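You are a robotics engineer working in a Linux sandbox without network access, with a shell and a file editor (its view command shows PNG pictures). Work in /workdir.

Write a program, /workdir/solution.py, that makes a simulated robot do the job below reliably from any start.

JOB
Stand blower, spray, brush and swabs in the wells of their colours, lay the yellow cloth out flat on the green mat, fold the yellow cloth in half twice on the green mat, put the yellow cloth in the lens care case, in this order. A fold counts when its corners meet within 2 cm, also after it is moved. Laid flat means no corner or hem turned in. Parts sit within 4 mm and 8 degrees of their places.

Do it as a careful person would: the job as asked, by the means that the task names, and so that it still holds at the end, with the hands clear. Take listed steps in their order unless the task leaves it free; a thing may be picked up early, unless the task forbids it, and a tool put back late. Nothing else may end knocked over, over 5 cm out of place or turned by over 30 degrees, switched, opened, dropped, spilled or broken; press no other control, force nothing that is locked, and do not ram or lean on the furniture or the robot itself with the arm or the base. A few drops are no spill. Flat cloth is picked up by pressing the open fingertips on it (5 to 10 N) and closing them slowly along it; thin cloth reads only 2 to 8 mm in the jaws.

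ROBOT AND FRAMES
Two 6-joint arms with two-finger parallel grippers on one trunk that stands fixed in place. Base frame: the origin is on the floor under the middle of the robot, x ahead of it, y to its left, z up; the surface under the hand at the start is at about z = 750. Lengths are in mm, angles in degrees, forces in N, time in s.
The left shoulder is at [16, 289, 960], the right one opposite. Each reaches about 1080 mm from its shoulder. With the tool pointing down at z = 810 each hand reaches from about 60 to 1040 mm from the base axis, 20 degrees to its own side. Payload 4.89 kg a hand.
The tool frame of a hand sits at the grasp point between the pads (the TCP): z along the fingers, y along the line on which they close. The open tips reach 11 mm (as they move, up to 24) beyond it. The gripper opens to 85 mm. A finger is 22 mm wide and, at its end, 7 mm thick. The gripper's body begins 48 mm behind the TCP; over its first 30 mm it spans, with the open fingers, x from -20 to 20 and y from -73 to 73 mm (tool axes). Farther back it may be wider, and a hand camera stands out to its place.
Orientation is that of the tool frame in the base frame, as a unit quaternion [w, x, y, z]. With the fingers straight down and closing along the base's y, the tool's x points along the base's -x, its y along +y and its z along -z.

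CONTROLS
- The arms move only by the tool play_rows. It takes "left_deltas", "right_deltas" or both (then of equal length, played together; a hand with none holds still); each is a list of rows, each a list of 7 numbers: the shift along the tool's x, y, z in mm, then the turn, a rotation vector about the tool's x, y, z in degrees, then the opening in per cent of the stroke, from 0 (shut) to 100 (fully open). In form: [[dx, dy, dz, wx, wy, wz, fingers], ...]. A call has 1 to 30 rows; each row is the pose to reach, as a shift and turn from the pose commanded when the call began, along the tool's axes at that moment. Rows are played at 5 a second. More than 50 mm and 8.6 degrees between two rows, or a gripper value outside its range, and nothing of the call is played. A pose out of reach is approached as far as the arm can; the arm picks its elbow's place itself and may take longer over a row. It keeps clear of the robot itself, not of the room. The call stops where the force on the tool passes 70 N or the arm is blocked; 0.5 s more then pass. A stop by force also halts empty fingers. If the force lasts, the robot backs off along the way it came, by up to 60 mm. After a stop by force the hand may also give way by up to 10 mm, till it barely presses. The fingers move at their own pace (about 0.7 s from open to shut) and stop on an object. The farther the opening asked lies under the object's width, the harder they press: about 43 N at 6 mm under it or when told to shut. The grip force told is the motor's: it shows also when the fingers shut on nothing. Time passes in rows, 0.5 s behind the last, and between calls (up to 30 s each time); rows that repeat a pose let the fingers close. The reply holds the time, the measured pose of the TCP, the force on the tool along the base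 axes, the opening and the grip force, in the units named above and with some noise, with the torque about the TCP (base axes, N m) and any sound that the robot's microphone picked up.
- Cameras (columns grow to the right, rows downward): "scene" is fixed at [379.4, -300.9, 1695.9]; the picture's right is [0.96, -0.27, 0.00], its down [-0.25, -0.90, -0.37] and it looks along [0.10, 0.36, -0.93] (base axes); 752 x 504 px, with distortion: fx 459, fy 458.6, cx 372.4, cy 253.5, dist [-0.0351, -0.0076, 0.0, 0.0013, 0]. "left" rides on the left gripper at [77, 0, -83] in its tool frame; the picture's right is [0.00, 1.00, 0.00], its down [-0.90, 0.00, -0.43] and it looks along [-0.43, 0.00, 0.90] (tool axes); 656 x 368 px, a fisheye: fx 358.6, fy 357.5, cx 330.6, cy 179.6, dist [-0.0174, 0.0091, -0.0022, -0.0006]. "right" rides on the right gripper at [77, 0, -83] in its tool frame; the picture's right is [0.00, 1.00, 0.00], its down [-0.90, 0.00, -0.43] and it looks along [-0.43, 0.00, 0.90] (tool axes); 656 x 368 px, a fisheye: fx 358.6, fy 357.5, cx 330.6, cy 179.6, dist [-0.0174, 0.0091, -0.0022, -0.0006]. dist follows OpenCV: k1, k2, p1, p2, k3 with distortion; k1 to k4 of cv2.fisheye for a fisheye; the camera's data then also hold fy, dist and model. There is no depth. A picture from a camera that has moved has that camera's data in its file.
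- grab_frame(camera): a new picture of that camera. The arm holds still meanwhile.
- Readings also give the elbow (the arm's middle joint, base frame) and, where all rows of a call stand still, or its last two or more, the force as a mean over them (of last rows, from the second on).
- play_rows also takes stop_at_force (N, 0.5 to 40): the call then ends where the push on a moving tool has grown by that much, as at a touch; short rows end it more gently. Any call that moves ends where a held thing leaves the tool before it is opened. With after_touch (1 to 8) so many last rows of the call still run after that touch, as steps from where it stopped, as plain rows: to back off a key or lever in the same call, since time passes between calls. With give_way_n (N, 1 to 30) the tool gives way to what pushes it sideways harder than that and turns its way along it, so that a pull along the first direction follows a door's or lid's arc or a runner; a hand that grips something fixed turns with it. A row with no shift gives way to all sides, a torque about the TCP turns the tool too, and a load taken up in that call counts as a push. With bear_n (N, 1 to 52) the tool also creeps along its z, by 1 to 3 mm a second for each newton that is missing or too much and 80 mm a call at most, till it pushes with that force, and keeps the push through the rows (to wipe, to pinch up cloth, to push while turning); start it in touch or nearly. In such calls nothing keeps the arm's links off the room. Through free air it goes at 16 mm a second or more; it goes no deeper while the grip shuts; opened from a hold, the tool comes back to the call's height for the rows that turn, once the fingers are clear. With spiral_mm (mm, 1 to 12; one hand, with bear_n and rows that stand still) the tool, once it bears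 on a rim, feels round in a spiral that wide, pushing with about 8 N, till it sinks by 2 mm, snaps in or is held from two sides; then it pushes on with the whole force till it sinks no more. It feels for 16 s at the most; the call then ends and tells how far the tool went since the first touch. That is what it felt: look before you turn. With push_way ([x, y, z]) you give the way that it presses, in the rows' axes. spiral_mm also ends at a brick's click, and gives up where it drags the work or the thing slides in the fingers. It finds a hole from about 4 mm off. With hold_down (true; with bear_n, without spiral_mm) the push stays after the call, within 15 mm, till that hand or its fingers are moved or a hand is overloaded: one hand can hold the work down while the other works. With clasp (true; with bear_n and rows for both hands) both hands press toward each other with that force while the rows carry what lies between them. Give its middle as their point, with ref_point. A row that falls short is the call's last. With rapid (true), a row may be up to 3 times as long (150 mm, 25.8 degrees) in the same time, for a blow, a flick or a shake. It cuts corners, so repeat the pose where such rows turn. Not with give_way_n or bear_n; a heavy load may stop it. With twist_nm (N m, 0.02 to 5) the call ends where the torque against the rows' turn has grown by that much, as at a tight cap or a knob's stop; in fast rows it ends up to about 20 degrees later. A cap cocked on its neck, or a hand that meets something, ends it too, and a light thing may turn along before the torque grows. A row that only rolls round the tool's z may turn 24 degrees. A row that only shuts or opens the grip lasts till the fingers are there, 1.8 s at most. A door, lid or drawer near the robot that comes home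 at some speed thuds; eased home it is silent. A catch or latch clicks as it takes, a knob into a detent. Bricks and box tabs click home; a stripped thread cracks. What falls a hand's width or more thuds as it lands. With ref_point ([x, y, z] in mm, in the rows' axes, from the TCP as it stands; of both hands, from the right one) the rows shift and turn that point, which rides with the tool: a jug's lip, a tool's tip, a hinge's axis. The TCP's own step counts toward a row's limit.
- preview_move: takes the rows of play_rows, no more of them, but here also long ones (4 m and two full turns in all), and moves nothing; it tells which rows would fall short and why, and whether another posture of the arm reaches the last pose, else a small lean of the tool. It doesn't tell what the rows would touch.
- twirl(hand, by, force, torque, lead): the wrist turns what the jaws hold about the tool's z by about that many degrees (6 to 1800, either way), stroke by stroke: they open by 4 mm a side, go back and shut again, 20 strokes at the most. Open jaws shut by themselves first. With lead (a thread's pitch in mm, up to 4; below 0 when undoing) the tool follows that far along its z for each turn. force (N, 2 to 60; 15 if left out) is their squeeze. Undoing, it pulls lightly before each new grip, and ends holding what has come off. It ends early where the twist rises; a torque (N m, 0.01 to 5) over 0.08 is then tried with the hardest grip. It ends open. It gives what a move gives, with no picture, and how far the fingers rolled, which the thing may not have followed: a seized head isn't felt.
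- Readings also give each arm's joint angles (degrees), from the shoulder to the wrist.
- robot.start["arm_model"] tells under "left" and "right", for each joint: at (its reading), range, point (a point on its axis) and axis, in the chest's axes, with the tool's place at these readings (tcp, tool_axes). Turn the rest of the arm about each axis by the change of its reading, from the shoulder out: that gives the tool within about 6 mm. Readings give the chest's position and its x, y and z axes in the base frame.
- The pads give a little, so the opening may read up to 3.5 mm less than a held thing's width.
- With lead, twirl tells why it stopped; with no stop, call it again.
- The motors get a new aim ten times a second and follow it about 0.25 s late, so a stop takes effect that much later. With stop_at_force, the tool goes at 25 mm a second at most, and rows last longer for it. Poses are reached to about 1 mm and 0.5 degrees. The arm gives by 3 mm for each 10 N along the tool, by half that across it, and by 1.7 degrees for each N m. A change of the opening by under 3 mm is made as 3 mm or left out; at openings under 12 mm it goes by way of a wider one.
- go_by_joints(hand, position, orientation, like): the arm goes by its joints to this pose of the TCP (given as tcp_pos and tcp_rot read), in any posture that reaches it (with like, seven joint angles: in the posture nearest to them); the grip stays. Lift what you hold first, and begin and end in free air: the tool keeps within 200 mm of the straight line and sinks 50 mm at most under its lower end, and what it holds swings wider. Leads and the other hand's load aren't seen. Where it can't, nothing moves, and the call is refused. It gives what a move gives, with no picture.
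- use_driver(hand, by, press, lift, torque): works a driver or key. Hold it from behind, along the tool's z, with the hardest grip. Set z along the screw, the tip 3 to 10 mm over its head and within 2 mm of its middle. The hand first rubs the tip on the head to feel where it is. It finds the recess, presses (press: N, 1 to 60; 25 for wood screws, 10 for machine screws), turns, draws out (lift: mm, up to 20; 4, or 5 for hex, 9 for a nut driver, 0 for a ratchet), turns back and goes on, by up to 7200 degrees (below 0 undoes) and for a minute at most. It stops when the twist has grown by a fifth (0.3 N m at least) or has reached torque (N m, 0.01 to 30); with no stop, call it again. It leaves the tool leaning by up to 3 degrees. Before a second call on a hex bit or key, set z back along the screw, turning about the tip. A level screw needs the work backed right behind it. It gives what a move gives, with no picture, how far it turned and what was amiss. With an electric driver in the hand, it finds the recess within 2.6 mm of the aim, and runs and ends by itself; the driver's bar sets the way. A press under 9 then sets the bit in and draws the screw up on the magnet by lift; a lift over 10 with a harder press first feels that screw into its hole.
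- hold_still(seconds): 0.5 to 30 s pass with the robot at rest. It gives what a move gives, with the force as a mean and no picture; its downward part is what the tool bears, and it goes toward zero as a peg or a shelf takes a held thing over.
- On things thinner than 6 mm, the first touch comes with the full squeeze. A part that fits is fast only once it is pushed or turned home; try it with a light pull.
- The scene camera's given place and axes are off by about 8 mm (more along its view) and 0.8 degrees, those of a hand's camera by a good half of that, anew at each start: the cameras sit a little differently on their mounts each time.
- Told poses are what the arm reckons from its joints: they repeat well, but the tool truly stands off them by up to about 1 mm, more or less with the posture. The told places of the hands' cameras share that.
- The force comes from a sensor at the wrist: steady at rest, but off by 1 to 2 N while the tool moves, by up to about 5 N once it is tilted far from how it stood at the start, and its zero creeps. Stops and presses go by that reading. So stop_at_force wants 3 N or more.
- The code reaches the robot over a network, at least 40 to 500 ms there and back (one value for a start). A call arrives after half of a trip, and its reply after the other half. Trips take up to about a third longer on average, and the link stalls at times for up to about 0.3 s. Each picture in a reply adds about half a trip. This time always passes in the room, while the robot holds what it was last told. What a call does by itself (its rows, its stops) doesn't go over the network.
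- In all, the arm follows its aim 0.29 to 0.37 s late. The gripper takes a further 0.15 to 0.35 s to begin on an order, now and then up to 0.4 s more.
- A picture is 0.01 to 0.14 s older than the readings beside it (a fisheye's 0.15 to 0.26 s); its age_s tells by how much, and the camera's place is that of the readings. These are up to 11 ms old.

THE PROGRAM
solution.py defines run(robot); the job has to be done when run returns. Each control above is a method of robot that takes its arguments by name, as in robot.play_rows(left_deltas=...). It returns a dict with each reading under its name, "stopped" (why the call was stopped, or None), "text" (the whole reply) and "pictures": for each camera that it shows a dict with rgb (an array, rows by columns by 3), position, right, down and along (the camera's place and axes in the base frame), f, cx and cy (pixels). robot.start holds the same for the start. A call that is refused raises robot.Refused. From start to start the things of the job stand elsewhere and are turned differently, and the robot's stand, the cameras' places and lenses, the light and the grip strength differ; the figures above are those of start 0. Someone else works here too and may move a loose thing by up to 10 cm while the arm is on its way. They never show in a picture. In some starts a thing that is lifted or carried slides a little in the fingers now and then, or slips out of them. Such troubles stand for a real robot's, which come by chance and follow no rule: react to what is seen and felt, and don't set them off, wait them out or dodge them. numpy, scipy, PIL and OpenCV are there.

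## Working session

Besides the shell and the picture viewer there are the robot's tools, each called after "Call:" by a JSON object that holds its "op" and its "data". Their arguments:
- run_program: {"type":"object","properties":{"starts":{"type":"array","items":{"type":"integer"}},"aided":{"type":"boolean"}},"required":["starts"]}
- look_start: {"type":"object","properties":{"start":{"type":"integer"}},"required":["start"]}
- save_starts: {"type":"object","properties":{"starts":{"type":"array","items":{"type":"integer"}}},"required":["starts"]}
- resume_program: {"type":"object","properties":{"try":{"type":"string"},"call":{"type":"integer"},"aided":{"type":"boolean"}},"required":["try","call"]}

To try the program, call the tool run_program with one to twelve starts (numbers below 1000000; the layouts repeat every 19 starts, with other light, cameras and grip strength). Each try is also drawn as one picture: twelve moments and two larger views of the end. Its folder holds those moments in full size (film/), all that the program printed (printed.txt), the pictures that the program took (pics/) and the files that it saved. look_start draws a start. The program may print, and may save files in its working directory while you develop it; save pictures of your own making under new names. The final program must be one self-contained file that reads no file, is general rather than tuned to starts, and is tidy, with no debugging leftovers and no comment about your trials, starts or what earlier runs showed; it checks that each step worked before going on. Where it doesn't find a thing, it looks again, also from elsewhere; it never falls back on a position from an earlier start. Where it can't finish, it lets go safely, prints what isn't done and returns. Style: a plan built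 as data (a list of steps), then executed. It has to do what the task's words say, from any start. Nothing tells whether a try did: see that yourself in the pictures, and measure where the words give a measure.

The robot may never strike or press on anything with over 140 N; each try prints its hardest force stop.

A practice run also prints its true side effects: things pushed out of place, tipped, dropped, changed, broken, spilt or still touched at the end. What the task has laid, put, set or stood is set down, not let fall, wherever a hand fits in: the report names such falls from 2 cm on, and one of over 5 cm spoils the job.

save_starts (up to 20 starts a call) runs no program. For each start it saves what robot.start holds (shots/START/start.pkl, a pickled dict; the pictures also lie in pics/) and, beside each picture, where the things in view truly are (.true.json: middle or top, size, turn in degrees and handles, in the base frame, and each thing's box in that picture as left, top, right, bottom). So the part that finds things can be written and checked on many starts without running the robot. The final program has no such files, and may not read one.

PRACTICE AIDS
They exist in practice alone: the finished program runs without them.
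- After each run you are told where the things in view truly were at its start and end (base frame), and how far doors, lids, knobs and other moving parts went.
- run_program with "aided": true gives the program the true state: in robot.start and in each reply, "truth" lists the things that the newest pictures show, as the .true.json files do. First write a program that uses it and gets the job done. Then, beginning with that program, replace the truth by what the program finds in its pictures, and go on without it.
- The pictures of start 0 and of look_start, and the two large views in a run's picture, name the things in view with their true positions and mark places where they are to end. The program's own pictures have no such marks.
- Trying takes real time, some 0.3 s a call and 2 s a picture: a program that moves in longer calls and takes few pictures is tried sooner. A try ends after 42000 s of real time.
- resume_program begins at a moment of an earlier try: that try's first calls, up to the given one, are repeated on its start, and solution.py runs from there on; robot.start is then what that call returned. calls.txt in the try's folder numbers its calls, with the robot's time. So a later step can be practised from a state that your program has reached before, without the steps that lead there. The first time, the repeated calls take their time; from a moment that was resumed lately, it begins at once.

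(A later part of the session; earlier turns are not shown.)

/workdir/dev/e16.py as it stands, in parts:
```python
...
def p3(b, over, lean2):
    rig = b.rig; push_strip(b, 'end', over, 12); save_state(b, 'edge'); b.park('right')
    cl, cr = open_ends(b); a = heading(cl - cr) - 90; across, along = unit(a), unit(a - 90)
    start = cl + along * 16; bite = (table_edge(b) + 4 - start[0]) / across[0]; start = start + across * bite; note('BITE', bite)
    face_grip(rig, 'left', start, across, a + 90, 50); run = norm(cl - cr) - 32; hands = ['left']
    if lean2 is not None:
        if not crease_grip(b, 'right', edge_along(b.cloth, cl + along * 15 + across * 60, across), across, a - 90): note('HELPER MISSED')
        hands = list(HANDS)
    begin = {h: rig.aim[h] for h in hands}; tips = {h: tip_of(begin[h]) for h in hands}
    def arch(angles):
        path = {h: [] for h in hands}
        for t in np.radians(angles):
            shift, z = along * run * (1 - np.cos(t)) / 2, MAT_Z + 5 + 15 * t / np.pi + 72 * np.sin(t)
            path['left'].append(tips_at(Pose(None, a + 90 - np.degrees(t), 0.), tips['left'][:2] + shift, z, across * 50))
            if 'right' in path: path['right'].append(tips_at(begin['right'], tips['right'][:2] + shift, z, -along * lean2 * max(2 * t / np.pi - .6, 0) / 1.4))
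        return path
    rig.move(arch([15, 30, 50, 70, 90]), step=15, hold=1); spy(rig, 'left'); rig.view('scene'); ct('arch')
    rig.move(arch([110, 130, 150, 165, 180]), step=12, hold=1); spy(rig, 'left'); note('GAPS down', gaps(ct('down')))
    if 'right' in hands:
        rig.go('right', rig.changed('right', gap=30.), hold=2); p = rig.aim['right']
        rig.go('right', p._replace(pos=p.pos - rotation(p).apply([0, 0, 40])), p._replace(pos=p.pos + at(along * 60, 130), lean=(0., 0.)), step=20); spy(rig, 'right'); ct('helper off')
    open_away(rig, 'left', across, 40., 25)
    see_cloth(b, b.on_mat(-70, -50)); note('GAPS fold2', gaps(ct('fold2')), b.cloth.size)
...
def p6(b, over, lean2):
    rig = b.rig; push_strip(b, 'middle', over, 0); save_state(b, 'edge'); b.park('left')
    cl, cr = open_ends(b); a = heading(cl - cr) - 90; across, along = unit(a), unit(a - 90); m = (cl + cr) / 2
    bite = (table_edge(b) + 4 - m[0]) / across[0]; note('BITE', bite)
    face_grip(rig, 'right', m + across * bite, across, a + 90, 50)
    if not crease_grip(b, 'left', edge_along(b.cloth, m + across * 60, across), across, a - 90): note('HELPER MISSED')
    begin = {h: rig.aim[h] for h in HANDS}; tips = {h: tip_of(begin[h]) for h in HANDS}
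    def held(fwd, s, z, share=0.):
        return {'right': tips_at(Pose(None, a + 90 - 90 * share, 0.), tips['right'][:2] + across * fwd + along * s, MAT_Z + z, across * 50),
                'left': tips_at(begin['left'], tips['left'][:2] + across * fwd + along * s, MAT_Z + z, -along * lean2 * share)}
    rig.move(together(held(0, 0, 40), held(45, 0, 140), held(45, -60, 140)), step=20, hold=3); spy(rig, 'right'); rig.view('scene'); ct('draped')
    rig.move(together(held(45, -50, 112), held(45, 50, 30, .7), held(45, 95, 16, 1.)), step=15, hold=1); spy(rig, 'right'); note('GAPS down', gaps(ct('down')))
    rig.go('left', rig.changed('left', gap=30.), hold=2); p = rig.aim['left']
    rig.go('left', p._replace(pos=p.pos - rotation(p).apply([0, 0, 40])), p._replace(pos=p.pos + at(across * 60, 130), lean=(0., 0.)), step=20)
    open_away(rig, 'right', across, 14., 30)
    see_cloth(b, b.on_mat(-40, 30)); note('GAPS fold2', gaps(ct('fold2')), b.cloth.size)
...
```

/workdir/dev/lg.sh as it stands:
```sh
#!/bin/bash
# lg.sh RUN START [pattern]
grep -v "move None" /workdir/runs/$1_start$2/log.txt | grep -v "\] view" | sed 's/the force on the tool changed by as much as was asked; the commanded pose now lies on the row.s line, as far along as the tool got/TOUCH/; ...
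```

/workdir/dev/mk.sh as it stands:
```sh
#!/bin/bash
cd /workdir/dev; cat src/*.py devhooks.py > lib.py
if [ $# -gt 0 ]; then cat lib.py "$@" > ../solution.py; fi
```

```bash
cd /workdir; sed -i 's/p.pos + at(along \* 60, 130)/p.pos + at(along * 130, 130)/; s/p.pos + at(across \* 60, 130)/p.pos + at(across * 40 - along * 170, 130)/' dev/e16.py; dev/mk.sh e16.py; python3 /tmp/mk16.py 2>&1 | tail -2
```

```text
p6 695.9
tray 780.4999999999999
```

Call:
{"op": "run_program", "data": {"starts": [114,115,116,119,120,121,122,123,124,125,126,130], "aided": true}}

```text
start 114: the program ran to its end; ended at 310 s after 118 calls; force stops 0; side effects: none; picture: runs/022_start114/film.png
truly, at the start (base frame, mm): lens care case middle [581.0, 244.0, 766.0], turned -1.0 degrees; orange air blower middle [425.0, -238.0, 799.0], turned 104.0 degrees; blue spray bottle middle [510.0, -295.0, 791.0], turned 121.0 degrees; green lens brush middle [509.0, -173.0, 794.0], turned -173.0 degrees; purple swab tube middle [445.0, -330.0, 787.0], turned 134.0 degrees; yellow cloth middle [618.0, -223.0, 764.0], its own corners [[629.0, -134.0, 751.0], [566.0, -193.0, 751.0], [543.0, -328.0, 751.0], [720.0, -211.0, 751.0]], 39% lying open; green mat top [544.0, 60.0, 752.0], turned -90.0 degrees; lens care case top [580.0, 206.0, 757.0], turned -1.0 degrees; console power button middle [824.0, 107.0, 788.0], slid to -0.0 (shut 0.0, open 2.0); lens cap middle [783.0, -383.0, 822.0], turned -78.0 degrees; focus ring middle [792.0, -381.0, 822.0], turned to 20.0 degrees (shut 0.0, open 120.0); tilt foot middle [826.0, -306.0, 857.0], turned -78.0 degrees; rubber foot middle [880.0, -395.0, 868.0], turned -78.0 degrees; red video plug middle [568.0, -653.0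, 756.0], turned 0.0 degrees; red video plug middle [526.0, -653.0, 756.0], turned 0.0 degrees; games console middle [958.0, 215.0, 777.0], turned -90.0 degrees
truly, at the end (base frame, mm): lens care case middle [580.0, 354.0, 765.0], turned -1.0 degrees; orange air blower middle [425.0, -238.0, 799.0], turned 104.0 degrees; blue spray bottle middle [510.0, -295.0, 791.0], turned 121.0 degrees; green lens brush middle [509.0, -173.0, 794.0], turned -173.0 degrees; purple swab tube middle [445.0, -330.0, 787.0], turned 134.0 degrees; yellow cloth middle [576.0, 79.0, 767.0], its own corners [[508.0, 88.0, 753.0], [652.0, 65.0, 758.0], [619.0, 43.0, 770.0], [637.0, 102.0, 753.0]], 26% lying open; green mat top [544.0, 60.0, 752.0], turned -90.0 degrees; lens care case top [579.0, 317.0, 756.0], turned -1.0 degrees; rubber foot middle [831.0, -172.0, 868.0], turned -78.0 degrees
truly, parts that move: console power button slides from 0 (shut) to 2 (open) mm: -0 at the start, -0 to -0 on the way, -0 at the end; focus ring turns from 0 (shut) to 120 (open) degrees: 20 at the start, 20 to 20 on the way, 20 at the end

start 115: the program ran to its end; ended at 301 s after 123 calls; force stops 0; side effects: none; picture: runs/022_start115/film.png
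truly, at the start (base frame, mm): lens care case middle [565.0, 178.0, 766.0], turned 69.0 degrees; orange air blower middle [445.0, -235.0, 799.0], turned 171.0 degrees; blue spray bottle middle [514.0, -248.0, 791.0], turned 105.0 degrees; green lens brush middle [437.0, -326.0, 794.0], turned -83.0 degrees; purple swab tube middle [509.0, -396.0, 787.0], turned -1.0 degrees; yellow cloth middle [639.0, -291.0, 763.0], its own corners [[627.0, -197.0, 751.0], [578.0, -267.0, 751.0], [566.0, -381.0, 751.0], [752.0, -284.0, 751.0]], 40% lying open; green mat top [544.0, 10.0, 752.0], turned -90.0 degrees; lens care case top [600.0, 164.0, 757.0], turned 69.0 degrees; lens cap middle [783.0, -433.0, 822.0], turned -78.0 degrees; focus ring middle [792.0, -431.0, 822.0], turned to 20.0 degrees (shut 0.0, open 120.0); console power button middle [824.0, 57.0, 788.0], slid to -0.0 (shut 0.0, open 2.0); tilt foot middle [826.0, -356.0, 857.0], turned -77.0 degrees; white power plug middle [483.0, -703.0, 755.0], turned 0.0 degrees; white power plug middle [441.0, -703.0, 755.0], turned 0.0 degrees; red video plug middle [526.0, -703.0, 756.0], turned 0.0 degrees; red video plug middle [568.0, -703.0, 756.0], turned 0.0 degrees
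truly, at the end (base frame, mm): lens care case middle [564.0, 312.0, 765.0], turned 69.0 degrees; orange air blower middle [445.0, -235.0, 799.0], turned 171.0 degrees; blue spray bottle middle [514.0, -248.0, 791.0], turned 105.0 degrees; green lens brush middle [437.0, -326.0, 794.0], turned -83.0 degrees; purple swab tube middle [509.0, -396.0, 787.0], turned -1.0 degrees; yellow cloth middle [564.0, -6.0, 755.0], its own corners [[657.0, 118.0, 753.0], [443.0, 103.0, 760.0], [465.0, -134.0, 753.0], [610.0, -113.0, 754.0]], 82% lying open; green mat top [544.0, 10.0, 752.0], turned -90.0 degrees; lens care case top [599.0, 299.0, 756.0], turned 69.0 degrees; rubber foot middle [831.0, -222.0, 868.0], turned -78.0 degrees
truly, parts that move: focus ring turns from 0 (shut) to 120 (open) degrees: 20 at the start, 20 to 20 on the way, 20 at the end; console power button slides from 0 (shut) to 2 (open) mm: -0 at the start, -0 to -0 on the way, -0 at the end

start 116: the program ran to its end; ended at 306 s after 137 calls; force stops 0; side effects: none; picture: runs/022_start116/film.png
truly, at the start (base frame, mm): lens care case middle [632.0, 308.0, 765.0], turned 0.0 degrees; orange air blower middle [570.0, -324.0, 799.0], turned -5.0 degrees; blue spray bottle middle [489.0, -293.0, 791.0], turned -83.0 degrees; green lens brush middle [546.0, -163.0, 794.0], turned 32.0 degrees; purple swab tube middle [628.0, -374.0, 787.0], turned 69.0 degrees; yellow cloth middle [674.0, -245.0, 764.0], its own corners [[681.0, -145.0, 751.0], [632.0, -225.0, 751.0], [621.0, -288.0, 782.0], [767.0, -212.0, 753.0]], 33% lying open; green mat top [594.0, 60.0, 752.0], turned -90.0 degrees; lens care case top [632.0, 270.0, 757.0], turned 0.0 degrees; lens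 cap middle [833.0, -383.0, 822.0], turned -78.0 degrees; focus ring middle [842.0, -381.0, 822.0], turned to 20.0 degrees (shut 0.0, open 120.0); tilt foot middle [876.0, -306.0, 857.0], turned -78.0 degrees; rubber foot middle [930.0, -395.0, 868.0], turned -78.0 degrees; rubber foot middle [881.0, -172.0, 868.0], turned -78.0 degrees; console power button middle [874.0, 107.0, 788.0], slid to -0.0 (shut 0.0, open 2.0); red video plug middle [618.0, -653.0, 756.0], turned 0.0 degrees; projector middle [967.0, -270.0, 810.0], turned -78.0 degrees
truly, at the end (base frame, mm): lens care case middle [631.0, 353.0, 765.0], turned 0.0 degrees; orange air blower middle [570.0, -324.0, 799.0], turned -5.0 degrees; blue spray bottle middle [489.0, -293.0, 791.0], turned -83.0 degrees; green lens brush middle [546.0, -163.0, 794.0], turned 32.0 degrees; purple swab tube middle [628.0, -374.0, 787.0], turned 69.0 degrees; yellow cloth middle [553.0, 165.0, 760.0], its own corners [[634.0, 215.0, 763.0], [502.0, 197.0, 753.0], [416.0, 209.0, 725.0], [516.0, 132.0, 753.0]], 46% lying open; green mat top [594.0, 60.0, 752.0], turned -90.0 degrees; lens care case top [631.0, 316.0, 756.0], turned 0.0 degrees
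truly, parts that move: focus ring turns from 0 (shut) to 120 (open) degrees: 20 at the start, 20 to 20 on the way, 20 at the end; console power button slides from 0 (shut) to 2 (open) mm: -0 at the start, -0 to -0 on the way, -0 at the end

start 119: the program ran to its end; ended at 403 s after 146 calls; force stops 0; side effects: none; picture: runs/022_start119/film.png
truly, at the start (base frame, mm): lens care case middle [655.0, 334.0, 765.0], turned 18.0 degrees; orange air blower middle [534.0, -201.0, 799.0], turned 83.0 degrees; blue spray bottle middle [614.0, -150.0, 791.0], turned 131.0 degrees; green lens brush middle [590.0, -218.0, 794.0], turned -27.0 degrees; purple swab tube middle [609.0, -388.0, 787.0], turned -173.0 degrees; yellow cloth middle [719.0, -285.0, 763.0], its own corners [[709.0, -178.0, 751.0], [659.0, -261.0, 751.0], [654.0, -389.0, 759.0], [792.0, -293.0, 751.0]], 38% lying open; green mat top [644.0, 60.0, 752.0], turned -90.0 degrees; lens care case top [667.0, 298.0, 756.0], turned 18.0 degrees; lens cap middle [883.0, -383.0, 822.0], turned -78.0 degrees; tilt foot middle [926.0, -306.0, 857.0], turned -78.0 degrees; focus ring middle [892.0, -381.0, 822.0], turned to 20.0 degrees (shut 0.0, open 120.0)
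truly, at the end (base frame, mm): lens care case middle [654.0, 374.0, 765.0], turned 18.0 degrees; orange air blower middle [534.0, -201.0, 799.0], turned 83.0 degrees; blue spray bottle middle [614.0, -150.0, 791.0], turned 131.0 degrees; green lens brush middle [590.0, -218.0, 794.0], turned -27.0 degrees; purple swab tube middle [609.0, -388.0, 787.0], turned -173.0 degrees; yellow cloth middle [639.0, 51.0, 754.0], its own corners [[752.0, 178.0, 753.0], [522.0, 165.0, 753.0], [534.0, -78.0, 753.0], [755.0, -69.0, 753.0]], 94% lying open; green mat top [644.0, 60.0, 752.0], turned -90.0 degrees; lens care case top [666.0, 338.0, 756.0], turned 18.0 degrees; console power button middle [924.0, 107.0, 788.0], slid to -0.0 (shut 0.0, open 2.0); tilt foot middle [926.0, -306.0, 857.0], turned -78.0 degrees; lens cap middle [883.0, -383.0, 822.0], turned -78.0 degrees; focus ring middle [892.0, -381.0, 822.0], turned to 20.0 degrees (shut 0.0, open 120.0); remote control middle [870.0, 500.0, 759.0], turned -6.0 degrees; games console middle [1058.0, 215.0, 777.0], turned -90.0 degrees; projector middle [1017.0, -270.0, 810.0], turned -78.0 degrees
truly, parts that move: focus ring turns from 0 (shut) to 120 (open) degrees: 20 at the start, 20 to 20 on the way, 20 at the end; brown spares box lid flap turns from 90 (shut) to 0 (open) degrees: 0 at the start, 0 to 0 on the way, 0 at the end; console power button slides from 0 (shut) to 2 (open) mm: -0 at the start, -0 to -0 on the way, -0 at the end; brown spares box right lid wing turns from 90 (shut) to 0 (open) degrees: 0 at the start, 0 to 0 on the way, 0 at the end
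exception

start 120: the program ran to its end; ended at 218 s after 94 calls; force stops 0; side effects: none; picture: runs/022_start120/film.png
truly, at the start (base frame, mm): lens care case middle [779.0, 188.0, 766.0], turned -112.0 degrees; orange air blower middle [614.0, -219.0, 799.0], turned 144.0 degrees; blue spray bottle middle [587.0, -313.0, 791.0], turned 30.0 degrees; green lens brush middle [746.0, -441.0, 794.0], turned 32.0 degrees; purple swab tube middle [692.0, -414.0, 787.0], turned -162.0 degrees; yellow cloth middle [755.0, -268.0, 765.0], its own corners [[762.0, -189.0, 751.0], [713.0, -253.0, 751.0], [686.0, -376.0, 751.0], [854.0, -251.0, 751.0]], 39% lying open; green mat top [694.0, 10.0, 752.0], turned -90.0 degrees; lens care case top [744.0, 202.0, 757.0], turned -112.0 degrees; white power plug middle [591.0, -703.0, 755.0], turned 0.0 degrees; white power plug middle [633.0, -703.0, 755.0], turned 0.0 degrees; red video plug middle [676.0, -703.0, 756.0], turned 0.0 degrees
truly, at the end (base frame, mm): lens care case middle [787.0, 297.0, 765.0], turned -111.0 degrees; orange air blower middle [614.0, -219.0, 799.0], turned 144.0 degrees; blue spray bottle middle [587.0, -313.0, 791.0], turned 30.0 degrees; green lens brush middle [746.0, -441.0, 794.0], turned 32.0 degrees; purple swab tube middle [692.0, -414.0, 787.0], turned -162.0 degrees; yellow cloth middle [703.0, -2.0, 755.0], its own corners [[586.0, 121.0, 761.0], [597.0, -106.0, 763.0], [826.0, -120.0, 756.0], [814.0, 106.0, 753.0]], 91% lying open; green mat top [694.0, 10.0, 752.0], turned -90.0 degrees; lens care case top [752.0, 311.0, 756.0], turned -111.0 degrees; console power button middle [974.0, 57.0, 788.0], slid to -0.0 (shut 0.0, open 2.0); games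 console middle [1108.0, 165.0, 777.0], turned -90.0 degrees; rubber foot middle [981.0, -222.0, 868.0], turned -78.0 degrees; dust filter middle [1065.0, -175.0, 817.0], turned -78.0 degrees; remote control middle [920.0, 450.0, 759.0], turned -6.0 degrees
truly, parts that move: brown spares box right lid wing turns from 90 (shut) to 0 (open) degrees: 0 at the start, 0 to 0 on the way, 0 at the end; brown spares box lid flap turns from 90 (shut) to 0 (open) degrees: 0 at the start, 0 to 0 on the way, 0 at the end; brown spares box lid turns from 90 (shut) to 0 (open) degrees: -0 at the start, -0 to -0 on the way, -0 at the end; focus ring turns from 0 (shut) to 120 (open) degrees: 20 at the start, 20 to 20 on the way, 20 at the end; console power button slides from 0 (shut) to 2 (open) mm: -0 at the start, -0 to -0 on the way, -0 at the end
exception

start 121: the program ran to its end; ended at 323 s after 143 calls; force stops 0; side effects: none; picture: runs/022_start121/film.png
truly, at the start (base frame, mm): lens care case middle [563.0, 177.0, 766.0], turned -19.0 degrees; orange air blower middle [470.0, -236.0, 799.0], turned 100.0 degrees; blue spray bottle middle [474.0, -469.0, 791.0], turned -47.0 degrees; green lens brush middle [466.0, -300.0, 794.0], turned 124.0 degrees; purple swab tube middle [518.0, -341.0, 787.0], turned -135.0 degrees; yellow cloth middle [618.0, -301.0, 767.0], its own corners [[630.0, -200.0, 751.0], [580.0, -280.0, 751.0], [547.0, -412.0, 751.0], [713.0, -288.0, 755.0]], 35% lying open; green mat top [544.0, 10.0, 752.0], turned -90.0 degrees; lens care case top [551.0, 141.0, 757.0], turned -19.0 degrees; lens cap middle [783.0, -433.0, 822.0], turned -78.0 degrees; focus ring middle [792.0, -431.0, 822.0], turned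 to 20.0 degrees (shut 0.0, open 120.0); tilt foot middle [826.0, -356.0, 857.0], turned -78.0 degrees; rubber foot middle [880.0, -445.0, 868.0], turned -78.0 degrees; console power button middle [824.0, 57.0, 788.0], slid to -0.0 (shut 0.0, open 2.0); rubber foot middle [831.0, -222.0, 868.0], turned -78.0 degrees; red video plug middle [568.0, -703.0, 756.0], turned 0.0 degrees; red video plug middle [526.0, -703.0, 756.0], turned 0.0 degrees
truly, at the end (base frame, mm): lens care case middle [562.0, 327.0, 765.0], turned -19.0 degrees; orange air blower middle [470.0, -236.0, 799.0], turned 100.0 degrees; blue spray bottle middle [474.0, -469.0, 791.0], turned -47.0 degrees; green lens brush middle [466.0, -300.0, 794.0], turned 124.0 degrees; purple swab tube middle [518.0, -341.0, 787.0], turned -135.0 degrees; yellow cloth middle [537.0, 0.0, 755.0], its own corners [[426.0, -124.0, 753.0], [423.0, 120.0, 753.0], [641.0, 124.0, 754.0], [651.0, -121.0, 753.0]], 94% lying open; green mat top [544.0, 10.0, 752.0], turned -90.0 degrees; lens care case top [550.0, 292.0, 756.0], turned -19.0 degrees; console power button middle [824.0, 57.0, 788.0], slid to -0.0 (shut 0.0, open 2.0); tilt foot middle [826.0, -356.0, 857.0], turned -78.0 degrees; dust filter middle [915.0, -175.0, 817.0], turned -78.0 degrees; lens cap middle [783.0, -433.0, 822.0], turned -78.0 degrees; focus ring middle [792.0, -431.0, 822.0], turned to 20.0 degrees (shut 0.0, open 120.0); remote control middle [770.0, 450.0, 759.0], turned -6.0 degrees; games console middle [958.0, 165.0, 777.0], turned -90.0 degrees; projector middle [917.0, -320.0, 810.0], turned -78.0 degrees
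truly, parts that move: focus ring turns from 0 (shut) to 120 (open) degrees: 20 at the start, 20 to 20 on the way, 20 at the end; console power button slides from 0 (shut) to 2 (open) mm: -0 at the start, -0 to -0 on the way, -0 at the end
exception

start 122: the program ran to its end; ended at 308 s after 134 calls; force stops 0; side effects: none; picture: runs/022_start122/film.png
truly, at the start (base frame, mm): lens care case middle [535.0, 241.0, 766.0], turned 98.0 degrees; orange air blower middle [434.0, -193.0, 799.0], turned -11.0 degrees; blue spray bottle middle [387.0, -275.0, 791.0], turned -33.0 degrees; green lens brush middle [414.0, -354.0, 794.0], turned 131.0 degrees; purple swab tube middle [521.0, -438.0, 787.0], turned 177.0 degrees; yellow cloth middle [576.0, -239.0, 766.0], its own corners [[583.0, -146.0, 751.0], [531.0, -217.0, 751.0], [508.0, -351.0, 751.0], [670.0, -214.0, 754.0]], 37% lying open; green mat top [494.0, 60.0, 752.0], turned -90.0 degrees; lens care case top [572.0, 246.0, 757.0], turned 98.0 degrees; tilt foot middle [776.0, -306.0, 857.0], turned -78.0 degrees; lens cap middle [733.0, -383.0, 822.0], turned -78.0 degrees; focus ring middle [742.0, -381.0, 822.0], turned to 20.0 degrees (shut 0.0, open 120.0); rubber foot middle [830.0, -395.0, 868.0], turned -78.0 degrees; rubber foot middle [781.0, -172.0, 868.0], turned -78.0 degrees; projector middle [867.0, -270.0, 810.0], turned -78.0 degrees; console power button middle [774.0, 107.0, 788.0], slid to -0.0 (shut 0.0, open 2.0); rubber foot middle [985.0, -361.0, 868.0], turned -78.0 degrees
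truly, at the end (base frame, mm): lens care case middle [536.0, 330.0, 765.0], turned 98.0 degrees; orange air blower middle [434.0, -193.0, 799.0], turned -11.0 degrees; blue spray bottle middle [387.0, -275.0, 791.0], turned -33.0 degrees; green lens brush middle [414.0, -354.0, 794.0], turned 131.0 degrees; purple swab tube middle [521.0, -438.0, 787.0], turned 177.0 degrees; yellow cloth middle [510.0, 57.0, 756.0], its own corners [[393.0, -56.0, 753.0], [605.0, -69.0, 753.0], [630.0, 164.0, 756.0], [413.0, 189.0, 753.0]], 87% lying open; green mat top [494.0, 60.0, 752.0], turned -90.0 degrees; lens care case top [573.0, 335.0, 756.0], turned 98.0 degrees; console power button middle [774.0, 107.0, 788.0], slid to -0.0 (shut 0.0, open 2.0); rubber foot middle [781.0, -172.0, 868.0], turned -78.0 degrees; dust filter middle [865.0, -125.0, 817.0], turned -78.0 degrees; tilt foot middle [776.0, -306.0, 857.0], turned -78.0 degrees; games console middle [908.0, 215.0, 777.0], turned -90.0 degrees; remote control middle [720.0, 500.0, 759.0], turned -6.0 degrees; lens cap middle [733.0, -383.0, 822.0], turned -78.0 degrees; focus ring middle [742.0, -381.0, 822.0], turned to 20.0 degrees (shut 0.0, open 120.0)
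truly, parts that move: focus ring turns from 0 (shut) to 120 (open) degrees: 20 at the start, 20 to 20 on the way, 20 at the end; console power button slides from 0 (shut) to 2 (open) mm: -0 at the start, -0 to -0 on the way, -0 at the end
exception

start 123: the program ran to its end; ended at 296 s after 125 calls; force stops 0; side effects: none; picture: runs/022_start123/film.png
truly, at the start (base frame, mm): lens care case middle [654.0, 270.0, 766.0], turned -32.0 degrees; orange air blower middle [741.0, -389.0, 799.0], turned -37.0 degrees; blue spray bottle middle [555.0, -219.0, 791.0], turned 171.0 degrees; green lens brush middle [639.0, -288.0, 794.0], turned -128.0 degrees; purple swab tube middle [632.0, -375.0, 787.0], turned -41.0 degrees; yellow cloth middle [724.0, -220.0, 764.0], its own corners [[700.0, -135.0, 751.0], [674.0, -226.0, 751.0], [705.0, -349.0, 751.0], [828.0, -178.0, 752.0]], 43% lying open; green mat top [644.0, 60.0, 752.0], turned -90.0 degrees; lens care case top [634.0, 239.0, 757.0], turned -32.0 degrees; lens cap middle [883.0, -383.0, 822.0], turned -78.0 degrees; focus ring middle [892.0, -381.0, 822.0], turned to 20.0 degrees (shut 0.0, open 120.0); tilt foot middle [926.0, -306.0, 857.0], turned -78.0 degrees; rubber foot middle [931.0, -172.0, 868.0], turned -78.0 degrees; projector middle [1017.0, -270.0, 810.0], turned -78.0 degrees; red video plug middle [668.0, -653.0, 756.0], turned 0.0 degrees; red video plug middle [626.0, -653.0, 756.0], turned 0.0 degrees; white power plug middle [583.0, -653.0, 755.0], turned 0.0 degrees
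truly, at the end (base frame, mm): lens care case middle [655.0, 386.0, 765.0], turned -32.0 degrees; orange air blower middle [741.0, -389.0, 799.0], turned -37.0 degrees; blue spray bottle middle [555.0, -219.0, 791.0], turned 171.0 degrees; green lens brush middle [639.0, -288.0, 794.0], turned -128.0 degrees; purple swab tube middle [632.0, -375.0, 787.0], turned -41.0 degrees; yellow cloth middle [651.0, 48.0, 755.0], its own corners [[537.0, 166.0, 753.0], [549.0, -62.0, 753.0], [750.0, -77.0, 754.0], [764.0, 164.0, 754.0]], 88% lying open; green mat top [644.0, 60.0, 752.0], turned -90.0 degrees; lens care case top [635.0, 354.0, 756.0], turned -32.0 degrees; rubber foot middle [931.0, -172.0, 868.0], turned -78.0 degrees
truly, parts that move: focus ring turns from 0 (shut) to 120 (open) degrees: 20 at the start, 20 to 20 on the way, 20 at the end; console power button slides from 0 (shut) to 2 (open) mm: -0 at the start, -0 to -0 on the way, -0 at the end; brown spares box right lid wing turns from 90 (shut) to 0 (open) degrees: 0 at the start, 0 to 0 on the way, 0 at the end

start 124: the program ran to its end; ended at 331 s after 113 calls; force stops 0; side effects: none; picture: runs/022_start124/film.png
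truly, at the start (base frame, mm): lens care case middle [677.0, 358.0, 764.0], turned -167.0 degrees; orange air blower middle [550.0, -219.0, 799.0], turned -122.0 degrees; blue spray bottle middle [656.0, -496.0, 791.0], turned -118.0 degrees; green lens brush middle [639.0, -184.0, 794.0], turned -177.0 degrees; purple swab tube middle [548.0, -328.0, 787.0], turned 178.0 degrees; yellow cloth middle [724.0, -309.0, 765.0], its own corners [[720.0, -208.0, 751.0], [664.0, -280.0, 751.0], [680.0, -420.0, 780.0], [819.0, -265.0, 754.0]], 38% lying open; green mat top [644.0, 10.0, 752.0], turned -90.0 degrees; lens care case top [668.0, 395.0, 755.0], turned -167.0 degrees; lens cap middle [883.0, -433.0, 822.0], turned -78.0 degrees; focus ring middle [892.0, -431.0, 822.0], turned to 20.0 degrees (shut 0.0, open 120.0); tilt foot middle [926.0, -356.0, 857.0], turned -77.0 degrees; white power plug middle [583.0, -703.0, 755.0], turned 0.0 degrees; red video plug middle [626.0, -703.0, 756.0], turned 0.0 degrees; white power plug middle [541.0, -703.0, 755.0], turned 0.0 degrees; red video plug middle [668.0, -703.0, 756.0], turned 0.0 degrees; rubber foot middle [931.0, -222.0, 868.0], turned -78.0 degrees
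truly, at the end (base frame, mm): lens care case middle [677.0, 358.0, 764.0], turned -167.0 degrees; orange air blower middle [550.0, -219.0, 799.0], turned -122.0 degrees; blue spray bottle middle [656.0, -496.0, 791.0], turned -118.0 degrees; green lens brush middle [639.0, -184.0, 794.0], turned -177.0 degrees; purple swab tube middle [548.0, -328.0, 787.0], turned 178.0 degrees; yellow cloth middle [678.0, 14.0, 768.0], its own corners [[738.0, 4.0, 753.0], [578.0, -11.0, 769.0], [713.0, 50.0, 753.0], [694.0, -26.0, 789.0]], 22% lying open; green mat top [644.0, 10.0, 752.0], turned -90.0 degrees; lens care case top [668.0, 395.0, 755.0], turned -167.0 degrees; rubber foot middle [931.0, -222.0, 868.0], turned -78.0 degrees
truly, parts that move: focus ring turns from 0 (shut) to 120 (open) degrees: 20 at the start, 20 to 20 on the way, 20 at the end; brown spares box lid flap turns from 90 (shut) to 0 (open) degrees: 0 at the start, 0 to 0 on the way, 0 at the end; brown spares box right lid wing turns from 90 (shut) to 0 (open) degrees: 0 at the start, 0 to 0 on the way, 0 at the end; console power button slides from 0 (shut) to 2 (open) mm: -0 at the start, -0 to -0 on the way, -0 at the end

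start 125: the program ran to its end; ended at 288 s after 122 calls; force stops 0; side effects: none; picture: runs/022_start125/film.png
truly, at the start (base frame, mm): lens care case middle [635.0, 244.0, 766.0], turned -118.0 degrees; orange air blower middle [485.0, -208.0, 799.0], turned -145.0 degrees; blue spray bottle middle [476.0, -395.0, 791.0], turned -52.0 degrees; green lens brush middle [478.0, -319.0, 794.0], turned -140.0 degrees; purple swab tube middle [405.0, -113.0, 787.0], turned 56.0 degrees; yellow cloth middle [648.0, -225.0, 767.0], its own corners [[638.0, -135.0, 751.0], [592.0, -211.0, 751.0], [638.0, -351.0, 788.0], [716.0, -186.0, 753.0]], 37% lying open; green mat top [544.0, 60.0, 752.0], turned -90.0 degrees; lens care case top [602.0, 262.0, 757.0], turned -118.0 degrees; lens cap middle [783.0, -383.0, 822.0], turned -78.0 degrees; focus ring middle [792.0, -381.0, 822.0], turned to 20.0 degrees (shut 0.0, open 120.0); tilt foot middle [826.0, -306.0, 857.0], turned -78.0 degrees; rubber foot middle [880.0, -395.0, 868.0], turned -78.0 degrees; rubber foot middle [831.0, -172.0, 868.0], turned -78.0 degrees; projector middle [917.0, -270.0, 810.0], turned -78.0 degrees; console power button middle [824.0, 107.0, 788.0], slid to -0.0 (shut 0.0, open 2.0); red video plug middle [568.0, -653.0, 756.0], turned 0.0 degrees
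truly, at the end (base frame, mm): lens care case middle [653.0, 354.0, 764.0], turned -118.0 degrees; orange air blower middle [485.0, -208.0, 799.0], turned -145.0 degrees; blue spray bottle middle [476.0, -395.0, 791.0], turned -52.0 degrees; green lens brush middle [478.0, -319.0, 794.0], turned -140.0 degrees; purple swab tube middle [405.0, -113.0, 787.0], turned 57.0 degrees; yellow cloth middle [536.0, 54.0, 755.0], its own corners [[420.0, 164.0, 753.0], [435.0, -47.0, 753.0], [632.0, -58.0, 753.0], [643.0, 141.0, 759.0]], 82% lying open; green mat top [544.0, 60.0, 752.0], turned -90.0 degrees; lens care case top [620.0, 371.0, 755.0], turned -118.0 degrees; rubber foot middle [831.0, -172.0, 868.0], turned -78.0 degrees
truly, parts that move: focus ring turns from 0 (shut) to 120 (open) degrees: 20 at the start, 20 to 20 on the way, 20 at the end; console power button slides from 0 (shut) to 2 (open) mm: -0 at the start, -0 to -0 on the way, -0 at the end

start 126: the program ran to its end; ended at 176 s after 68 calls; force stops 0; side effects: lk cloth is still touched; picture: runs/022_start126/film.png
truly, at the start (base frame, mm): lens care case middle [568.0, 440.0, 764.0], turned 29.0 degrees; orange air blower middle [442.0, -82.0, 799.0], turned 28.0 degrees; blue spray bottle middle [467.0, -241.0, 791.0], turned 10.0 degrees; green lens brush middle [458.0, -306.0, 794.0], turned 118.0 degrees; purple swab tube middle [526.0, -274.0, 787.0], turned 155.0 degrees; yellow cloth middle [633.0, -184.0, 764.0], its own corners [[625.0, -79.0, 751.0], [574.0, -158.0, 751.0], [568.0, -264.0, 781.0], [713.0, -185.0, 751.0]], 34% lying open; green mat top [544.0, 110.0, 752.0], turned -90.0 degrees; lens care case top [587.0, 407.0, 755.0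], turned 29.0 degrees; lens cap middle [783.0, -333.0, 822.0], turned -78.0 degrees; focus ring middle [792.0, -331.0, 822.0], turned to 20.0 degrees (shut 0.0, open 120.0); tilt foot middle [826.0, -256.0, 857.0], turned -78.0 degrees; rubber foot middle [831.0, -122.0, 868.0], turned -78.0 degrees; rubber foot middle [880.0, -345.0, 868.0], turned -78.0 degrees; console power button middle [824.0, 157.0, 788.0], slid to -0.0 (shut 0.0, open 2.0); projector middle [917.0, -220.0, 810.0], turned -78.0 degrees; remote control middle [770.0, 550.0, 759.0], turned -6.0 degrees
truly, at the end (base frame, mm): lens care case middle [568.0, 440.0, 764.0], turned 29.0 degrees; orange air blower middle [442.0, -82.0, 799.0], turned 28.0 degrees; blue spray bottle middle [467.0, -241.0, 791.0], turned 10.0 degrees; green lens brush middle [458.0, -306.0, 794.0], turned 118.0 degrees; purple swab tube middle [526.0, -274.0, 787.0], turned 155.0 degrees; yellow cloth middle [540.0, 96.0, 755.0], its own corners [[668.0, 199.0, 754.0], [439.0, 222.0, 754.0], [412.0, -19.0, 753.0], [627.0, -24.0, 753.0]], 90% lying open; green mat top [544.0, 110.0, 752.0], turned -90.0 degrees; lens care case top [587.0, 407.0, 755.0], turned 29.0 degrees; rubber foot middle [831.0, -122.0, 868.0], turned -78.0 degrees; console power button middle [824.0, 157.0, 788.0], slid to -0.0 (shut 0.0, open 2.0); dust filter middle [915.0, -75.0, 817.0], turned -78.0 degrees; tilt foot middle [826.0, -256.0, 857.0], turned -78.0 degrees; lens cap middle [783.0, -333.0, 822.0], turned -78.0 degrees; focus ring middle [792.0, -331.0, 822.0], turned to 20.0 degrees (shut 0.0, open 120.0); projector middle [917.0, -220.0, 810.0], turned -78.0 degrees; rubber foot middle [986.0, -88.0, 868.0], turned -78.0 degrees
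truly, parts that move: focus ring turns from 0 (shut) to 120 (open) degrees: 20 at the start, 20 to 20 on the way, 20 at the end; console power button slides from 0 (shut) to 2 (open) mm: -0 at the start, -0 to -0 on the way, -0 at the end
exception

start 130: the program ran to its end; ended at 358 s after 117 calls; force stops 0; side effects: none; picture: runs/022_start130/film.png
truly, at the start (base frame, mm): lens care case middle [718.0, 335.0, 764.0], turned -176.0 degrees; orange air blower middle [590.0, -203.0, 799.0], turned -51.0 degrees; blue spray bottle middle [669.0, -206.0, 791.0], turned -21.0 degrees; green lens brush middle [670.0, -489.0, 794.0], turned 11.0 degrees; purple swab tube middle [626.0, -326.0, 787.0], turned 119.0 degrees; yellow cloth middle [785.0, -330.0, 765.0], its own corners [[777.0, -229.0, 751.0], [725.0, -305.0, 751.0], [754.0, -456.0, 770.0], [852.0, -302.0, 751.0]], 38% lying open; green mat top [694.0, 10.0, 752.0], turned -90.0 degrees; lens care case top [715.0, 373.0, 755.0], turned -176.0 degrees; lens cap middle [933.0, -433.0, 822.0], turned -78.0 degrees; focus ring middle [942.0, -431.0, 822.0], turned to 20.0 degrees (shut 0.0, open 120.0); tilt foot middle [976.0, -356.0, 857.0], turned -78.0 degrees; white power plug middle [633.0, -703.0, 755.0], turned 0.0 degrees; white power plug middle [591.0, -703.0, 755.0], turned 0.0 degrees; red video plug middle [676.0, -703.0, 756.0], turned 0.0 degrees; console power button middle [974.0, 57.0, 788.0], slid to -0.0 (shut 0.0, open 2.0); red video plug middle [718.0, -703.0, 756.0], turned 0.0 degrees
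truly, at the end (base frame, mm): lens care case middle [718.0, 335.0, 764.0], turned -176.0 degrees; orange air blower middle [590.0, -203.0, 799.0], turned -51.0 degrees; blue spray bottle middle [669.0, -206.0, 791.0], turned -21.0 degrees; green lens brush middle [670.0, -489.0, 794.0], turned 11.0 degrees; purple swab tube middle [626.0, -326.0, 787.0], turned 119.0 degrees; yellow cloth middle [712.0, 7.0, 755.0], its own corners [[596.0, 131.0, 753.0], [596.0, -111.0, 762.0], [797.0, -118.0, 764.0], [786.0, 120.0, 753.0]], 88% lying open; green mat top [694.0, 10.0, 752.0], turned -90.0 degrees; lens care case top [715.0, 373.0, 755.0], turned -176.0 degrees
truly, parts that move: focus ring turns from 0 (shut) to 120 (open) degrees: 20 at the start, 20 to 20 on the way, 20 at the end; console power button slides from 0 (shut) to 2 (open) mm: -0 at the start, -0 to -0 on the way, -0 at the end; brown spares box right lid wing turns from 90 (shut) to 0 (open) degrees: 0 at the start, 0 to 0 on the way, 0 at the end; brown spares box lid flap turns from 90 (shut) to 0 (open) degrees: 0 at the start, 0 to 0 on the way, 0 at the end; brown spares box lid turns from 90 (shut) to 0 (open) degrees: -0 at the start, -0 to -0 on the way, -0 at the end; brown spares box right back ear turns from 90 (shut) to 0 (open) degrees: 0 at the start, 0 to 0 on the way, 0 at the end
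```

```bash
cd /workdir; for s in 114 115 116 119 120 121 122 123 124 125 126 130; do echo "== $s"; dev/lg.sh 022 $s "STYLE|TRUE (seen|released)|EXC|Error|Blocked|Slipped|Spoiled|NOT FLAT|GAPS" 400 | sed -E 's/\[\[.*\]\] //; s/\|[0-9]+\]/]/' | cut -c1-130; done
```

```text
== 114
[32 81.9] TRUE seen open 0.39 top 800.0 sides [86.0, 137.0, 212.0, 119.0]
[44 112.9] TRUE seen open 0.42 top 787.0 sides [148.0, 146.0, 156.0, 187.0]
[58 155.2] TRUE seen open 0.43 top 790.0 sides [133.0, 195.0, 198.0, 150.0]
[69 187.3] TRUE seen open 0.44 top 786.0 sides [123.0, 202.0, 203.0, 150.0]
[83 226.2] TRUE seen open 0.96 top 771.0 sides [242.0, 233.0, 225.0, 234.0]
[83 226.2] STYLE B24 lay 180.0 turn 0.16
[94 247.1] TRUE seen open 0.94 top 768.0 sides [232.0, 230.0, 233.0, 233.0]
[94 247.1] STYLE B24 lay 0.0 turn -85.49
[105 274.6] TRUE seen open 0.92 top 767.0 sides [233.0, 230.0, 231.0, 227.0]
[105 274.6] STYLE B24 lay 0.0 turn 94.11
[109 286.9] EXC stopped in row 10 (right hand): the arm was blocked (hand on the other arm); the commanded pose is now the measure
[118 308.7] TRUE seen open 0.26 top 804.0 sides [146.0, 41.0, 64.0, 130.0]
[118 308.7] NOT FLAT
== 115
[32 80.8] TRUE seen open 0.4 top 795.0 sides [85.0, 115.0, 210.0, 152.0]
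[44 111.3] TRUE seen open 0.57 top 781.0 sides [216.0, 99.0, 157.0, 185.0]
[58 153.7] TRUE seen open 0.96 top 766.0 sides [239.0, 230.0, 182.0, 224.0]
[58 153.7] STYLE B30 lay 180.5 turn -4.31
[69 174.6] TRUE seen open 0.88 top 773.0 sides [197.0, 235.0, 183.0, 221.0]
[69 174.6] STYLE B30 lay 0.5 turn 89.51
[80 196.9] TRUE seen open 0.86 top 774.0 sides [203.0, 201.0, 188.0, 221.0]
[94 235.6] TRUE seen open 0.84 top 781.0 sides [203.0, 242.0, 172.0, 223.0]
[94 235.6] STYLE B24 lay 180.5 turn -0.67
[105 256.6] TRUE seen open 0.81 top 782.0 sides [176.0, 226.0, 173.0, 224.0]
[105 256.6] STYLE B30 lay 0.5 turn 2.98
[123 300.0] TRUE seen open 0.82 top 768.0 sides [215.0, 238.0, 147.0, 236.0]
[123 300.0] NOT FLAT
== 116
[32 69.7] TRUE seen open 0.33 top 797.0 sides [94.0, 71.0, 167.0, 109.0]
[44 95.2] TRUE seen open 0.44 top 800.0 sides [120.0, 135.0, 148.0, 172.0]
[58 129.1] TRUE seen open 0.88 top 775.0 sides [242.0, 247.0, 160.0, 225.0]
[58 129.1] STYLE A30 lay 180.0 turn -12.46
[75 167.2] TRUE seen open 0.88 top 766.0 sides [214.0, 227.0, 175.0, 240.0]
[75 167.2] STYLE A30 lay 0.0 turn -0.36
[92 205.7] TRUE seen open 0.91 top 763.0 sides [182.0, 243.0, 183.0, 246.0]
[92 205.7] STYLE A30 lay 180.0 turn 2.16
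[103 225.8] TRUE seen open 0.85 top 768.0 sides [182.0, 240.0, 170.0, 246.0]
[117 261.5] TRUE seen open 0.85 top 774.0 sides [174.0, 221.0, 220.0, 232.0]
[117 261.5] STYLE A30 lay 0.0 turn 88.46
[137 305.8] TRUE seen open 0.46 top 794.0 sides [134.0, 91.0, 129.0, 145.0]
[137 305.8] NOT FLAT
== 119
[32 86.8] TRUE seen open 0.38 top 798.0 sides [97.0, 128.0, 168.0, 142.0]
[44 117.3] TRUE seen open 0.45 top 788.0 sides [173.0, 127.0, 131.0, 226.0]
[50 136.0] EXC stopped in row 4 (left hand): the held thing left the tool; the commanded pose is now the measured one
[59 158.3] TRUE seen open 0.24 top 801.0 sides [162.0, 101.0, 50.0, 127.0]
[76 208.9] TRUE seen open 0.46 top 803.0 sides [216.0, 178.0, 28.0, 196.0]
[90 247.2] TRUE seen open 0.95 top 770.0 sides [234.0, 233.0, 216.0, 242.0]
[90 247.2] STYLE A38 lay 0.0 turn -86.72
[107 296.7] TRUE seen open 0.81 top 767.0 sides [168.0, 243.0, 133.0, 243.0]
[107 296.7] STYLE A30 lay 0.0 turn 1.24
[124 343.8] TRUE seen open 0.66 top 781.0 sides [127.0, 243.0, 57.0, 245.0]
[138 381.6] TRUE seen open 0.99 top 770.0 sides [232.0, 237.0, 232.0, 243.0]
 if not pinch(rig, grips): raise Spoiled
<run_path>.Spoiled
== 120
[32 75.4] TRUE seen open 0.39 top 800.0 sides [81.0, 126.0, 209.0, 111.0]
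[44 100.0] TRUE seen open 0.45 top 797.0 sides [72.0, 99.0, 224.0, 166.0]
[58 136.8] TRUE seen open 0.4 top 798.0 sides [140.0, 190.0, 202.0, 158.0]
[72 175.8] TRUE seen open 0.93 top 770.0 sides [227.0, 215.0, 240.0, 228.0]
[72 175.8] STYLE D lay 0.0 turn 1.13
[83 194.3] TRUE seen open 0.9 top 768.0 sides [227.0, 230.0, 226.0, 227.0]
[83 194.3] STYLE D lay 180.0 turn 94.34
[92 215.7] EXC stopped in row 3 (left hand): the arm was blocked (forearm on the other arm); the commanded pose is now the measure
 raise Blocked(stopped)
<run_path>.Blocked: stopped in row 3 (left hand): the arm was blocked (forearm on the other arm); the commanded pose is now the me
 if not flatten(b, styles.split()): note('NOT FLAT'); return
 except (Slipped, Blocked) as e: note('EXC', e); give_up_hold(b)
 raise Blocked(stopped)
<run_path>.Blocked: stopped in row 2 (right hand): the arm was blocked (hand on the other arm); the commanded pose is now the meas
== 121
[32 70.0] TRUE seen open 0.35 top 810.0 sides [94.0, 136.0, 207.0, 121.0]
[44 98.3] TRUE seen open 0.32 top 798.0 sides [101.0, 83.0, 185.0, 134.0]
[58 134.4] TRUE seen open 0.48 top 779.0 sides [141.0, 234.0, 145.0, 188.0]
[72 166.5] TRUE seen open 0.95 top 767.0 sides [225.0, 232.0, 241.0, 243.0]
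[86 204.9] TRUE seen open 0.96 top 767.0 sides [237.0, 230.0, 242.0, 234.0]
[86 204.9] STYLE A15 lay 180.0 turn 0.29
[98 234.6] TRUE released open 0.99 top 765.0 sides [240.0, 234.0, 244.0, 238.0]
[105 246.6] TRUE seen open 0.97 top 768.0 sides [239.0, 224.0, 242.0, 241.0]
[105 246.6] STYLE A15 lay 0.0 turn 3.08
[117 272.1] TRUE released open 0.96 top 767.0 sides [242.0, 231.0, 246.0, 234.0]
[124 284.3] TRUE seen open 0.92 top 768.0 sides [241.0, 229.0, 242.0, 228.0]
[124 284.3] STYLE B30 lay 0.0 turn 91.24
[135 303.9] TRUE seen open 0.93 top 768.0 sides [239.0, 231.0, 240.0, 232.0]
 if not pinch(rig, grips): raise Spoiled
<run_path>.Spoiled
== 122
[32 69.8] TRUE seen open 0.37 top 803.0 sides [88.0, 136.0, 212.0, 110.0]
[44 97.9] TRUE seen open 0.39 top 789.0 sides [127.0, 94.0, 154.0, 155.0]
[58 136.0] TRUE seen open 0.43 top 780.0 sides [188.0, 215.0, 220.0, 170.0]
[69 163.8] TRUE seen open 0.43 top 780.0 sides [185.0, 208.0, 215.0, 178.0]
[83 201.4] TRUE seen open 0.96 top 771.0 sides [243.0, 230.0, 218.0, 239.0]
[83 201.4] STYLE B24 lay 180.0 turn -4.11
[94 220.3] TRUE seen open 0.96 top 771.0 sides [238.0, 231.0, 218.0, 241.0]
[94 220.3] STYLE A30 lay 0.0 turn -90.22
[105 245.9] TRUE seen open 0.92 top 771.0 sides [240.0, 231.0, 197.0, 239.0]
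[105 245.9] STYLE B30 lay 0.0 turn 85.5
[126 287.8] TRUE seen open 0.93 top 768.0 sides [247.0, 228.0, 223.0, 248.0]
 if not pinch(rig, grips): raise Spoiled
<run_path>.Spoiled
== 123
[32 69.8] TRUE seen open 0.43 top 801.0 sides [95.0, 127.0, 211.0, 135.0]
[44 96.8] TRUE seen open 0.42 top 792.0 sides [94.0, 126.0, 134.0, 165.0]
[58 134.8] TRUE seen open 0.49 top 780.0 sides [117.0, 208.0, 203.0, 155.0]
[72 171.0] TRUE seen open 0.92 top 778.0 sides [239.0, 207.0, 236.0, 243.0]
[72 171.0] STYLE A30 lay 180.0 turn -1.13
[89 208.5] TRUE seen open 0.85 top 767.0 sides [245.0, 183.0, 240.0, 189.0]
[103 246.4] TRUE seen open 0.94 top 770.0 sides [243.0, 239.0, 240.0, 233.0]
[103 246.4] STYLE B24 lay 0.0 turn 88.23
[114 270.0] TRUE seen open 0.92 top 769.0 sides [244.0, 214.0, 241.0, 235.0]
[114 270.0] STYLE D lay 180.0 turn -1.26
[125 296.1] TRUE seen open 0.88 top 769.0 sides [228.0, 202.0, 241.0, 227.0]
[125 296.1] NOT FLAT
== 124
[17 51.8] TRUE seen open 0.38 top 804.0 sides [91.0, 144.0, 210.0, 114.0]
[29 83.7] TRUE seen open 0.43 top 787.0 sides [138.0, 113.0, 151.0, 187.0]
[43 126.7] TRUE seen open 0.5 top 777.0 sides [160.0, 202.0, 215.0, 199.0]
[57 165.2] TRUE seen open 0.87 top 781.0 sides [200.0, 232.0, 236.0, 210.0]
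[57 165.2] STYLE B30 lay 0.0 turn 92.62
[61 179.2] EXC stopped in row 10 (left hand): the arm was blocked (forearm on the other arm); the commanded pose is now the measur
[70 203.6] TRUE seen open 0.27 top 789.0 sides [51.0, 79.0, 38.0, 70.0]
[84 246.8] TRUE seen open 0.37 top 791.0 sides [189.0, 126.0, 175.0, 113.0]
[98 289.9] TRUE seen open 0.31 top 795.0 sides [205.0, 157.0, 186.0, 136.0]
[104 308.8] EXC stopped in row 16 (left hand): the held thing left the tool; the commanded pose is now the measured one
[113 329.6] TRUE seen open 0.22 top 807.0 sides [161.0, 149.0, 86.0, 64.0]
[113 329.6] NOT FLAT
== 125
[32 77.6] TRUE seen open 0.37 top 808.0 sides [89.0, 152.0, 186.0, 93.0]
[44 102.0] TRUE seen open 0.47 top 798.0 sides [106.0, 159.0, 135.0, 149.0]
[58 139.3] TRUE seen open 0.5 top 779.0 sides [134.0, 220.0, 210.0, 184.0]
[72 179.1] TRUE seen open 0.97 top 772.0 sides [228.0, 237.0, 240.0, 208.0]
[72 179.1] STYLE D lay 180.0 turn 2.94
[83 203.4] TRUE seen open 0.96 top 772.0 sides [223.0, 231.0, 237.0, 208.0]
[83 203.4] STYLE A38 lay 0.0 turn 92.35
[100 243.3] TRUE seen open 0.86 top 772.0 sides [244.0, 207.0, 197.0, 226.0]
[100 243.3] STYLE B24 lay 180.0 turn -0.83
[111 263.3] TRUE seen open 0.84 top 772.0 sides [229.0, 208.0, 199.0, 228.0]
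[111 263.3] STYLE D lay 180.0 turn -1.97
[122 287.6] TRUE seen open 0.82 top 772.0 sides [212.0, 197.0, 199.0, 224.0]
[122 287.6] NOT FLAT
== 126
[17 49.2] TRUE seen open 0.34 top 795.0 sides [94.0, 110.0, 168.0, 138.0]
[29 77.6] TRUE seen open 0.41 top 791.0 sides [160.0, 42.0, 155.0, 176.0]
[43 119.3] TRUE seen open 0.79 top 783.0 sides [205.0, 240.0, 166.0, 182.0]
[43 119.3] STYLE A15 lay 180.0 turn -5.48
[55 147.5] TRUE released open 0.93 top 770.0 sides [233.0, 245.0, 228.0, 216.0]
[62 160.9] TRUE seen open 0.93 top 767.0 sides [229.0, 240.0, 235.0, 229.0]
[62 160.9] STYLE B30 lay 0.0 turn 92.32
[66 172.7] EXC stopped in row 10 (right hand): the arm was blocked (hand on the other arm); the commanded pose is now the measured
 raise Blocked(stopped)
<run_path>.Blocked: stopped in row 10 (right hand): the arm was blocked (hand on the other arm); the commanded pose is now the mea
 if not flatten(b, styles.split()): note('NOT FLAT'); return
 except (Slipped, Blocked) as e: note('EXC', e); give_up_hold(b)
 raise Blocked(stopped)
<run_path>.Blocked: stopped in row 2 (left hand): the arm was blocked (arm near the other arm); the commanded pose is now the meas
== 130
[17 54.5] TRUE seen open 0.38 top 800.0 sides [92.0, 155.0, 184.0, 105.0]
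[29 89.7] TRUE seen open 0.47 top 785.0 sides [68.0, 163.0, 164.0, 186.0]
[43 134.3] TRUE seen open 0.46 top 778.0 sides [130.0, 202.0, 187.0, 199.0]
[57 177.2] TRUE seen open 0.56 top 777.0 sides [133.0, 208.0, 233.0, 212.0]
[71 221.7] TRUE seen open 0.83 top 780.0 sides [210.0, 238.0, 227.0, 228.0]
[85 264.8] TRUE seen open 0.87 top 782.0 sides [239.0, 216.0, 231.0, 230.0]
[85 264.8] STYLE A38 lay 180.0 turn -4.58
[103 312.2] TRUE seen open 0.75 top 779.0 sides [233.0, 205.0, 241.0, 142.0]
[117 356.1] TRUE seen open 0.88 top 772.0 sides [242.0, 201.0, 239.0, 190.0]
[117 356.1] NOT FLAT
```

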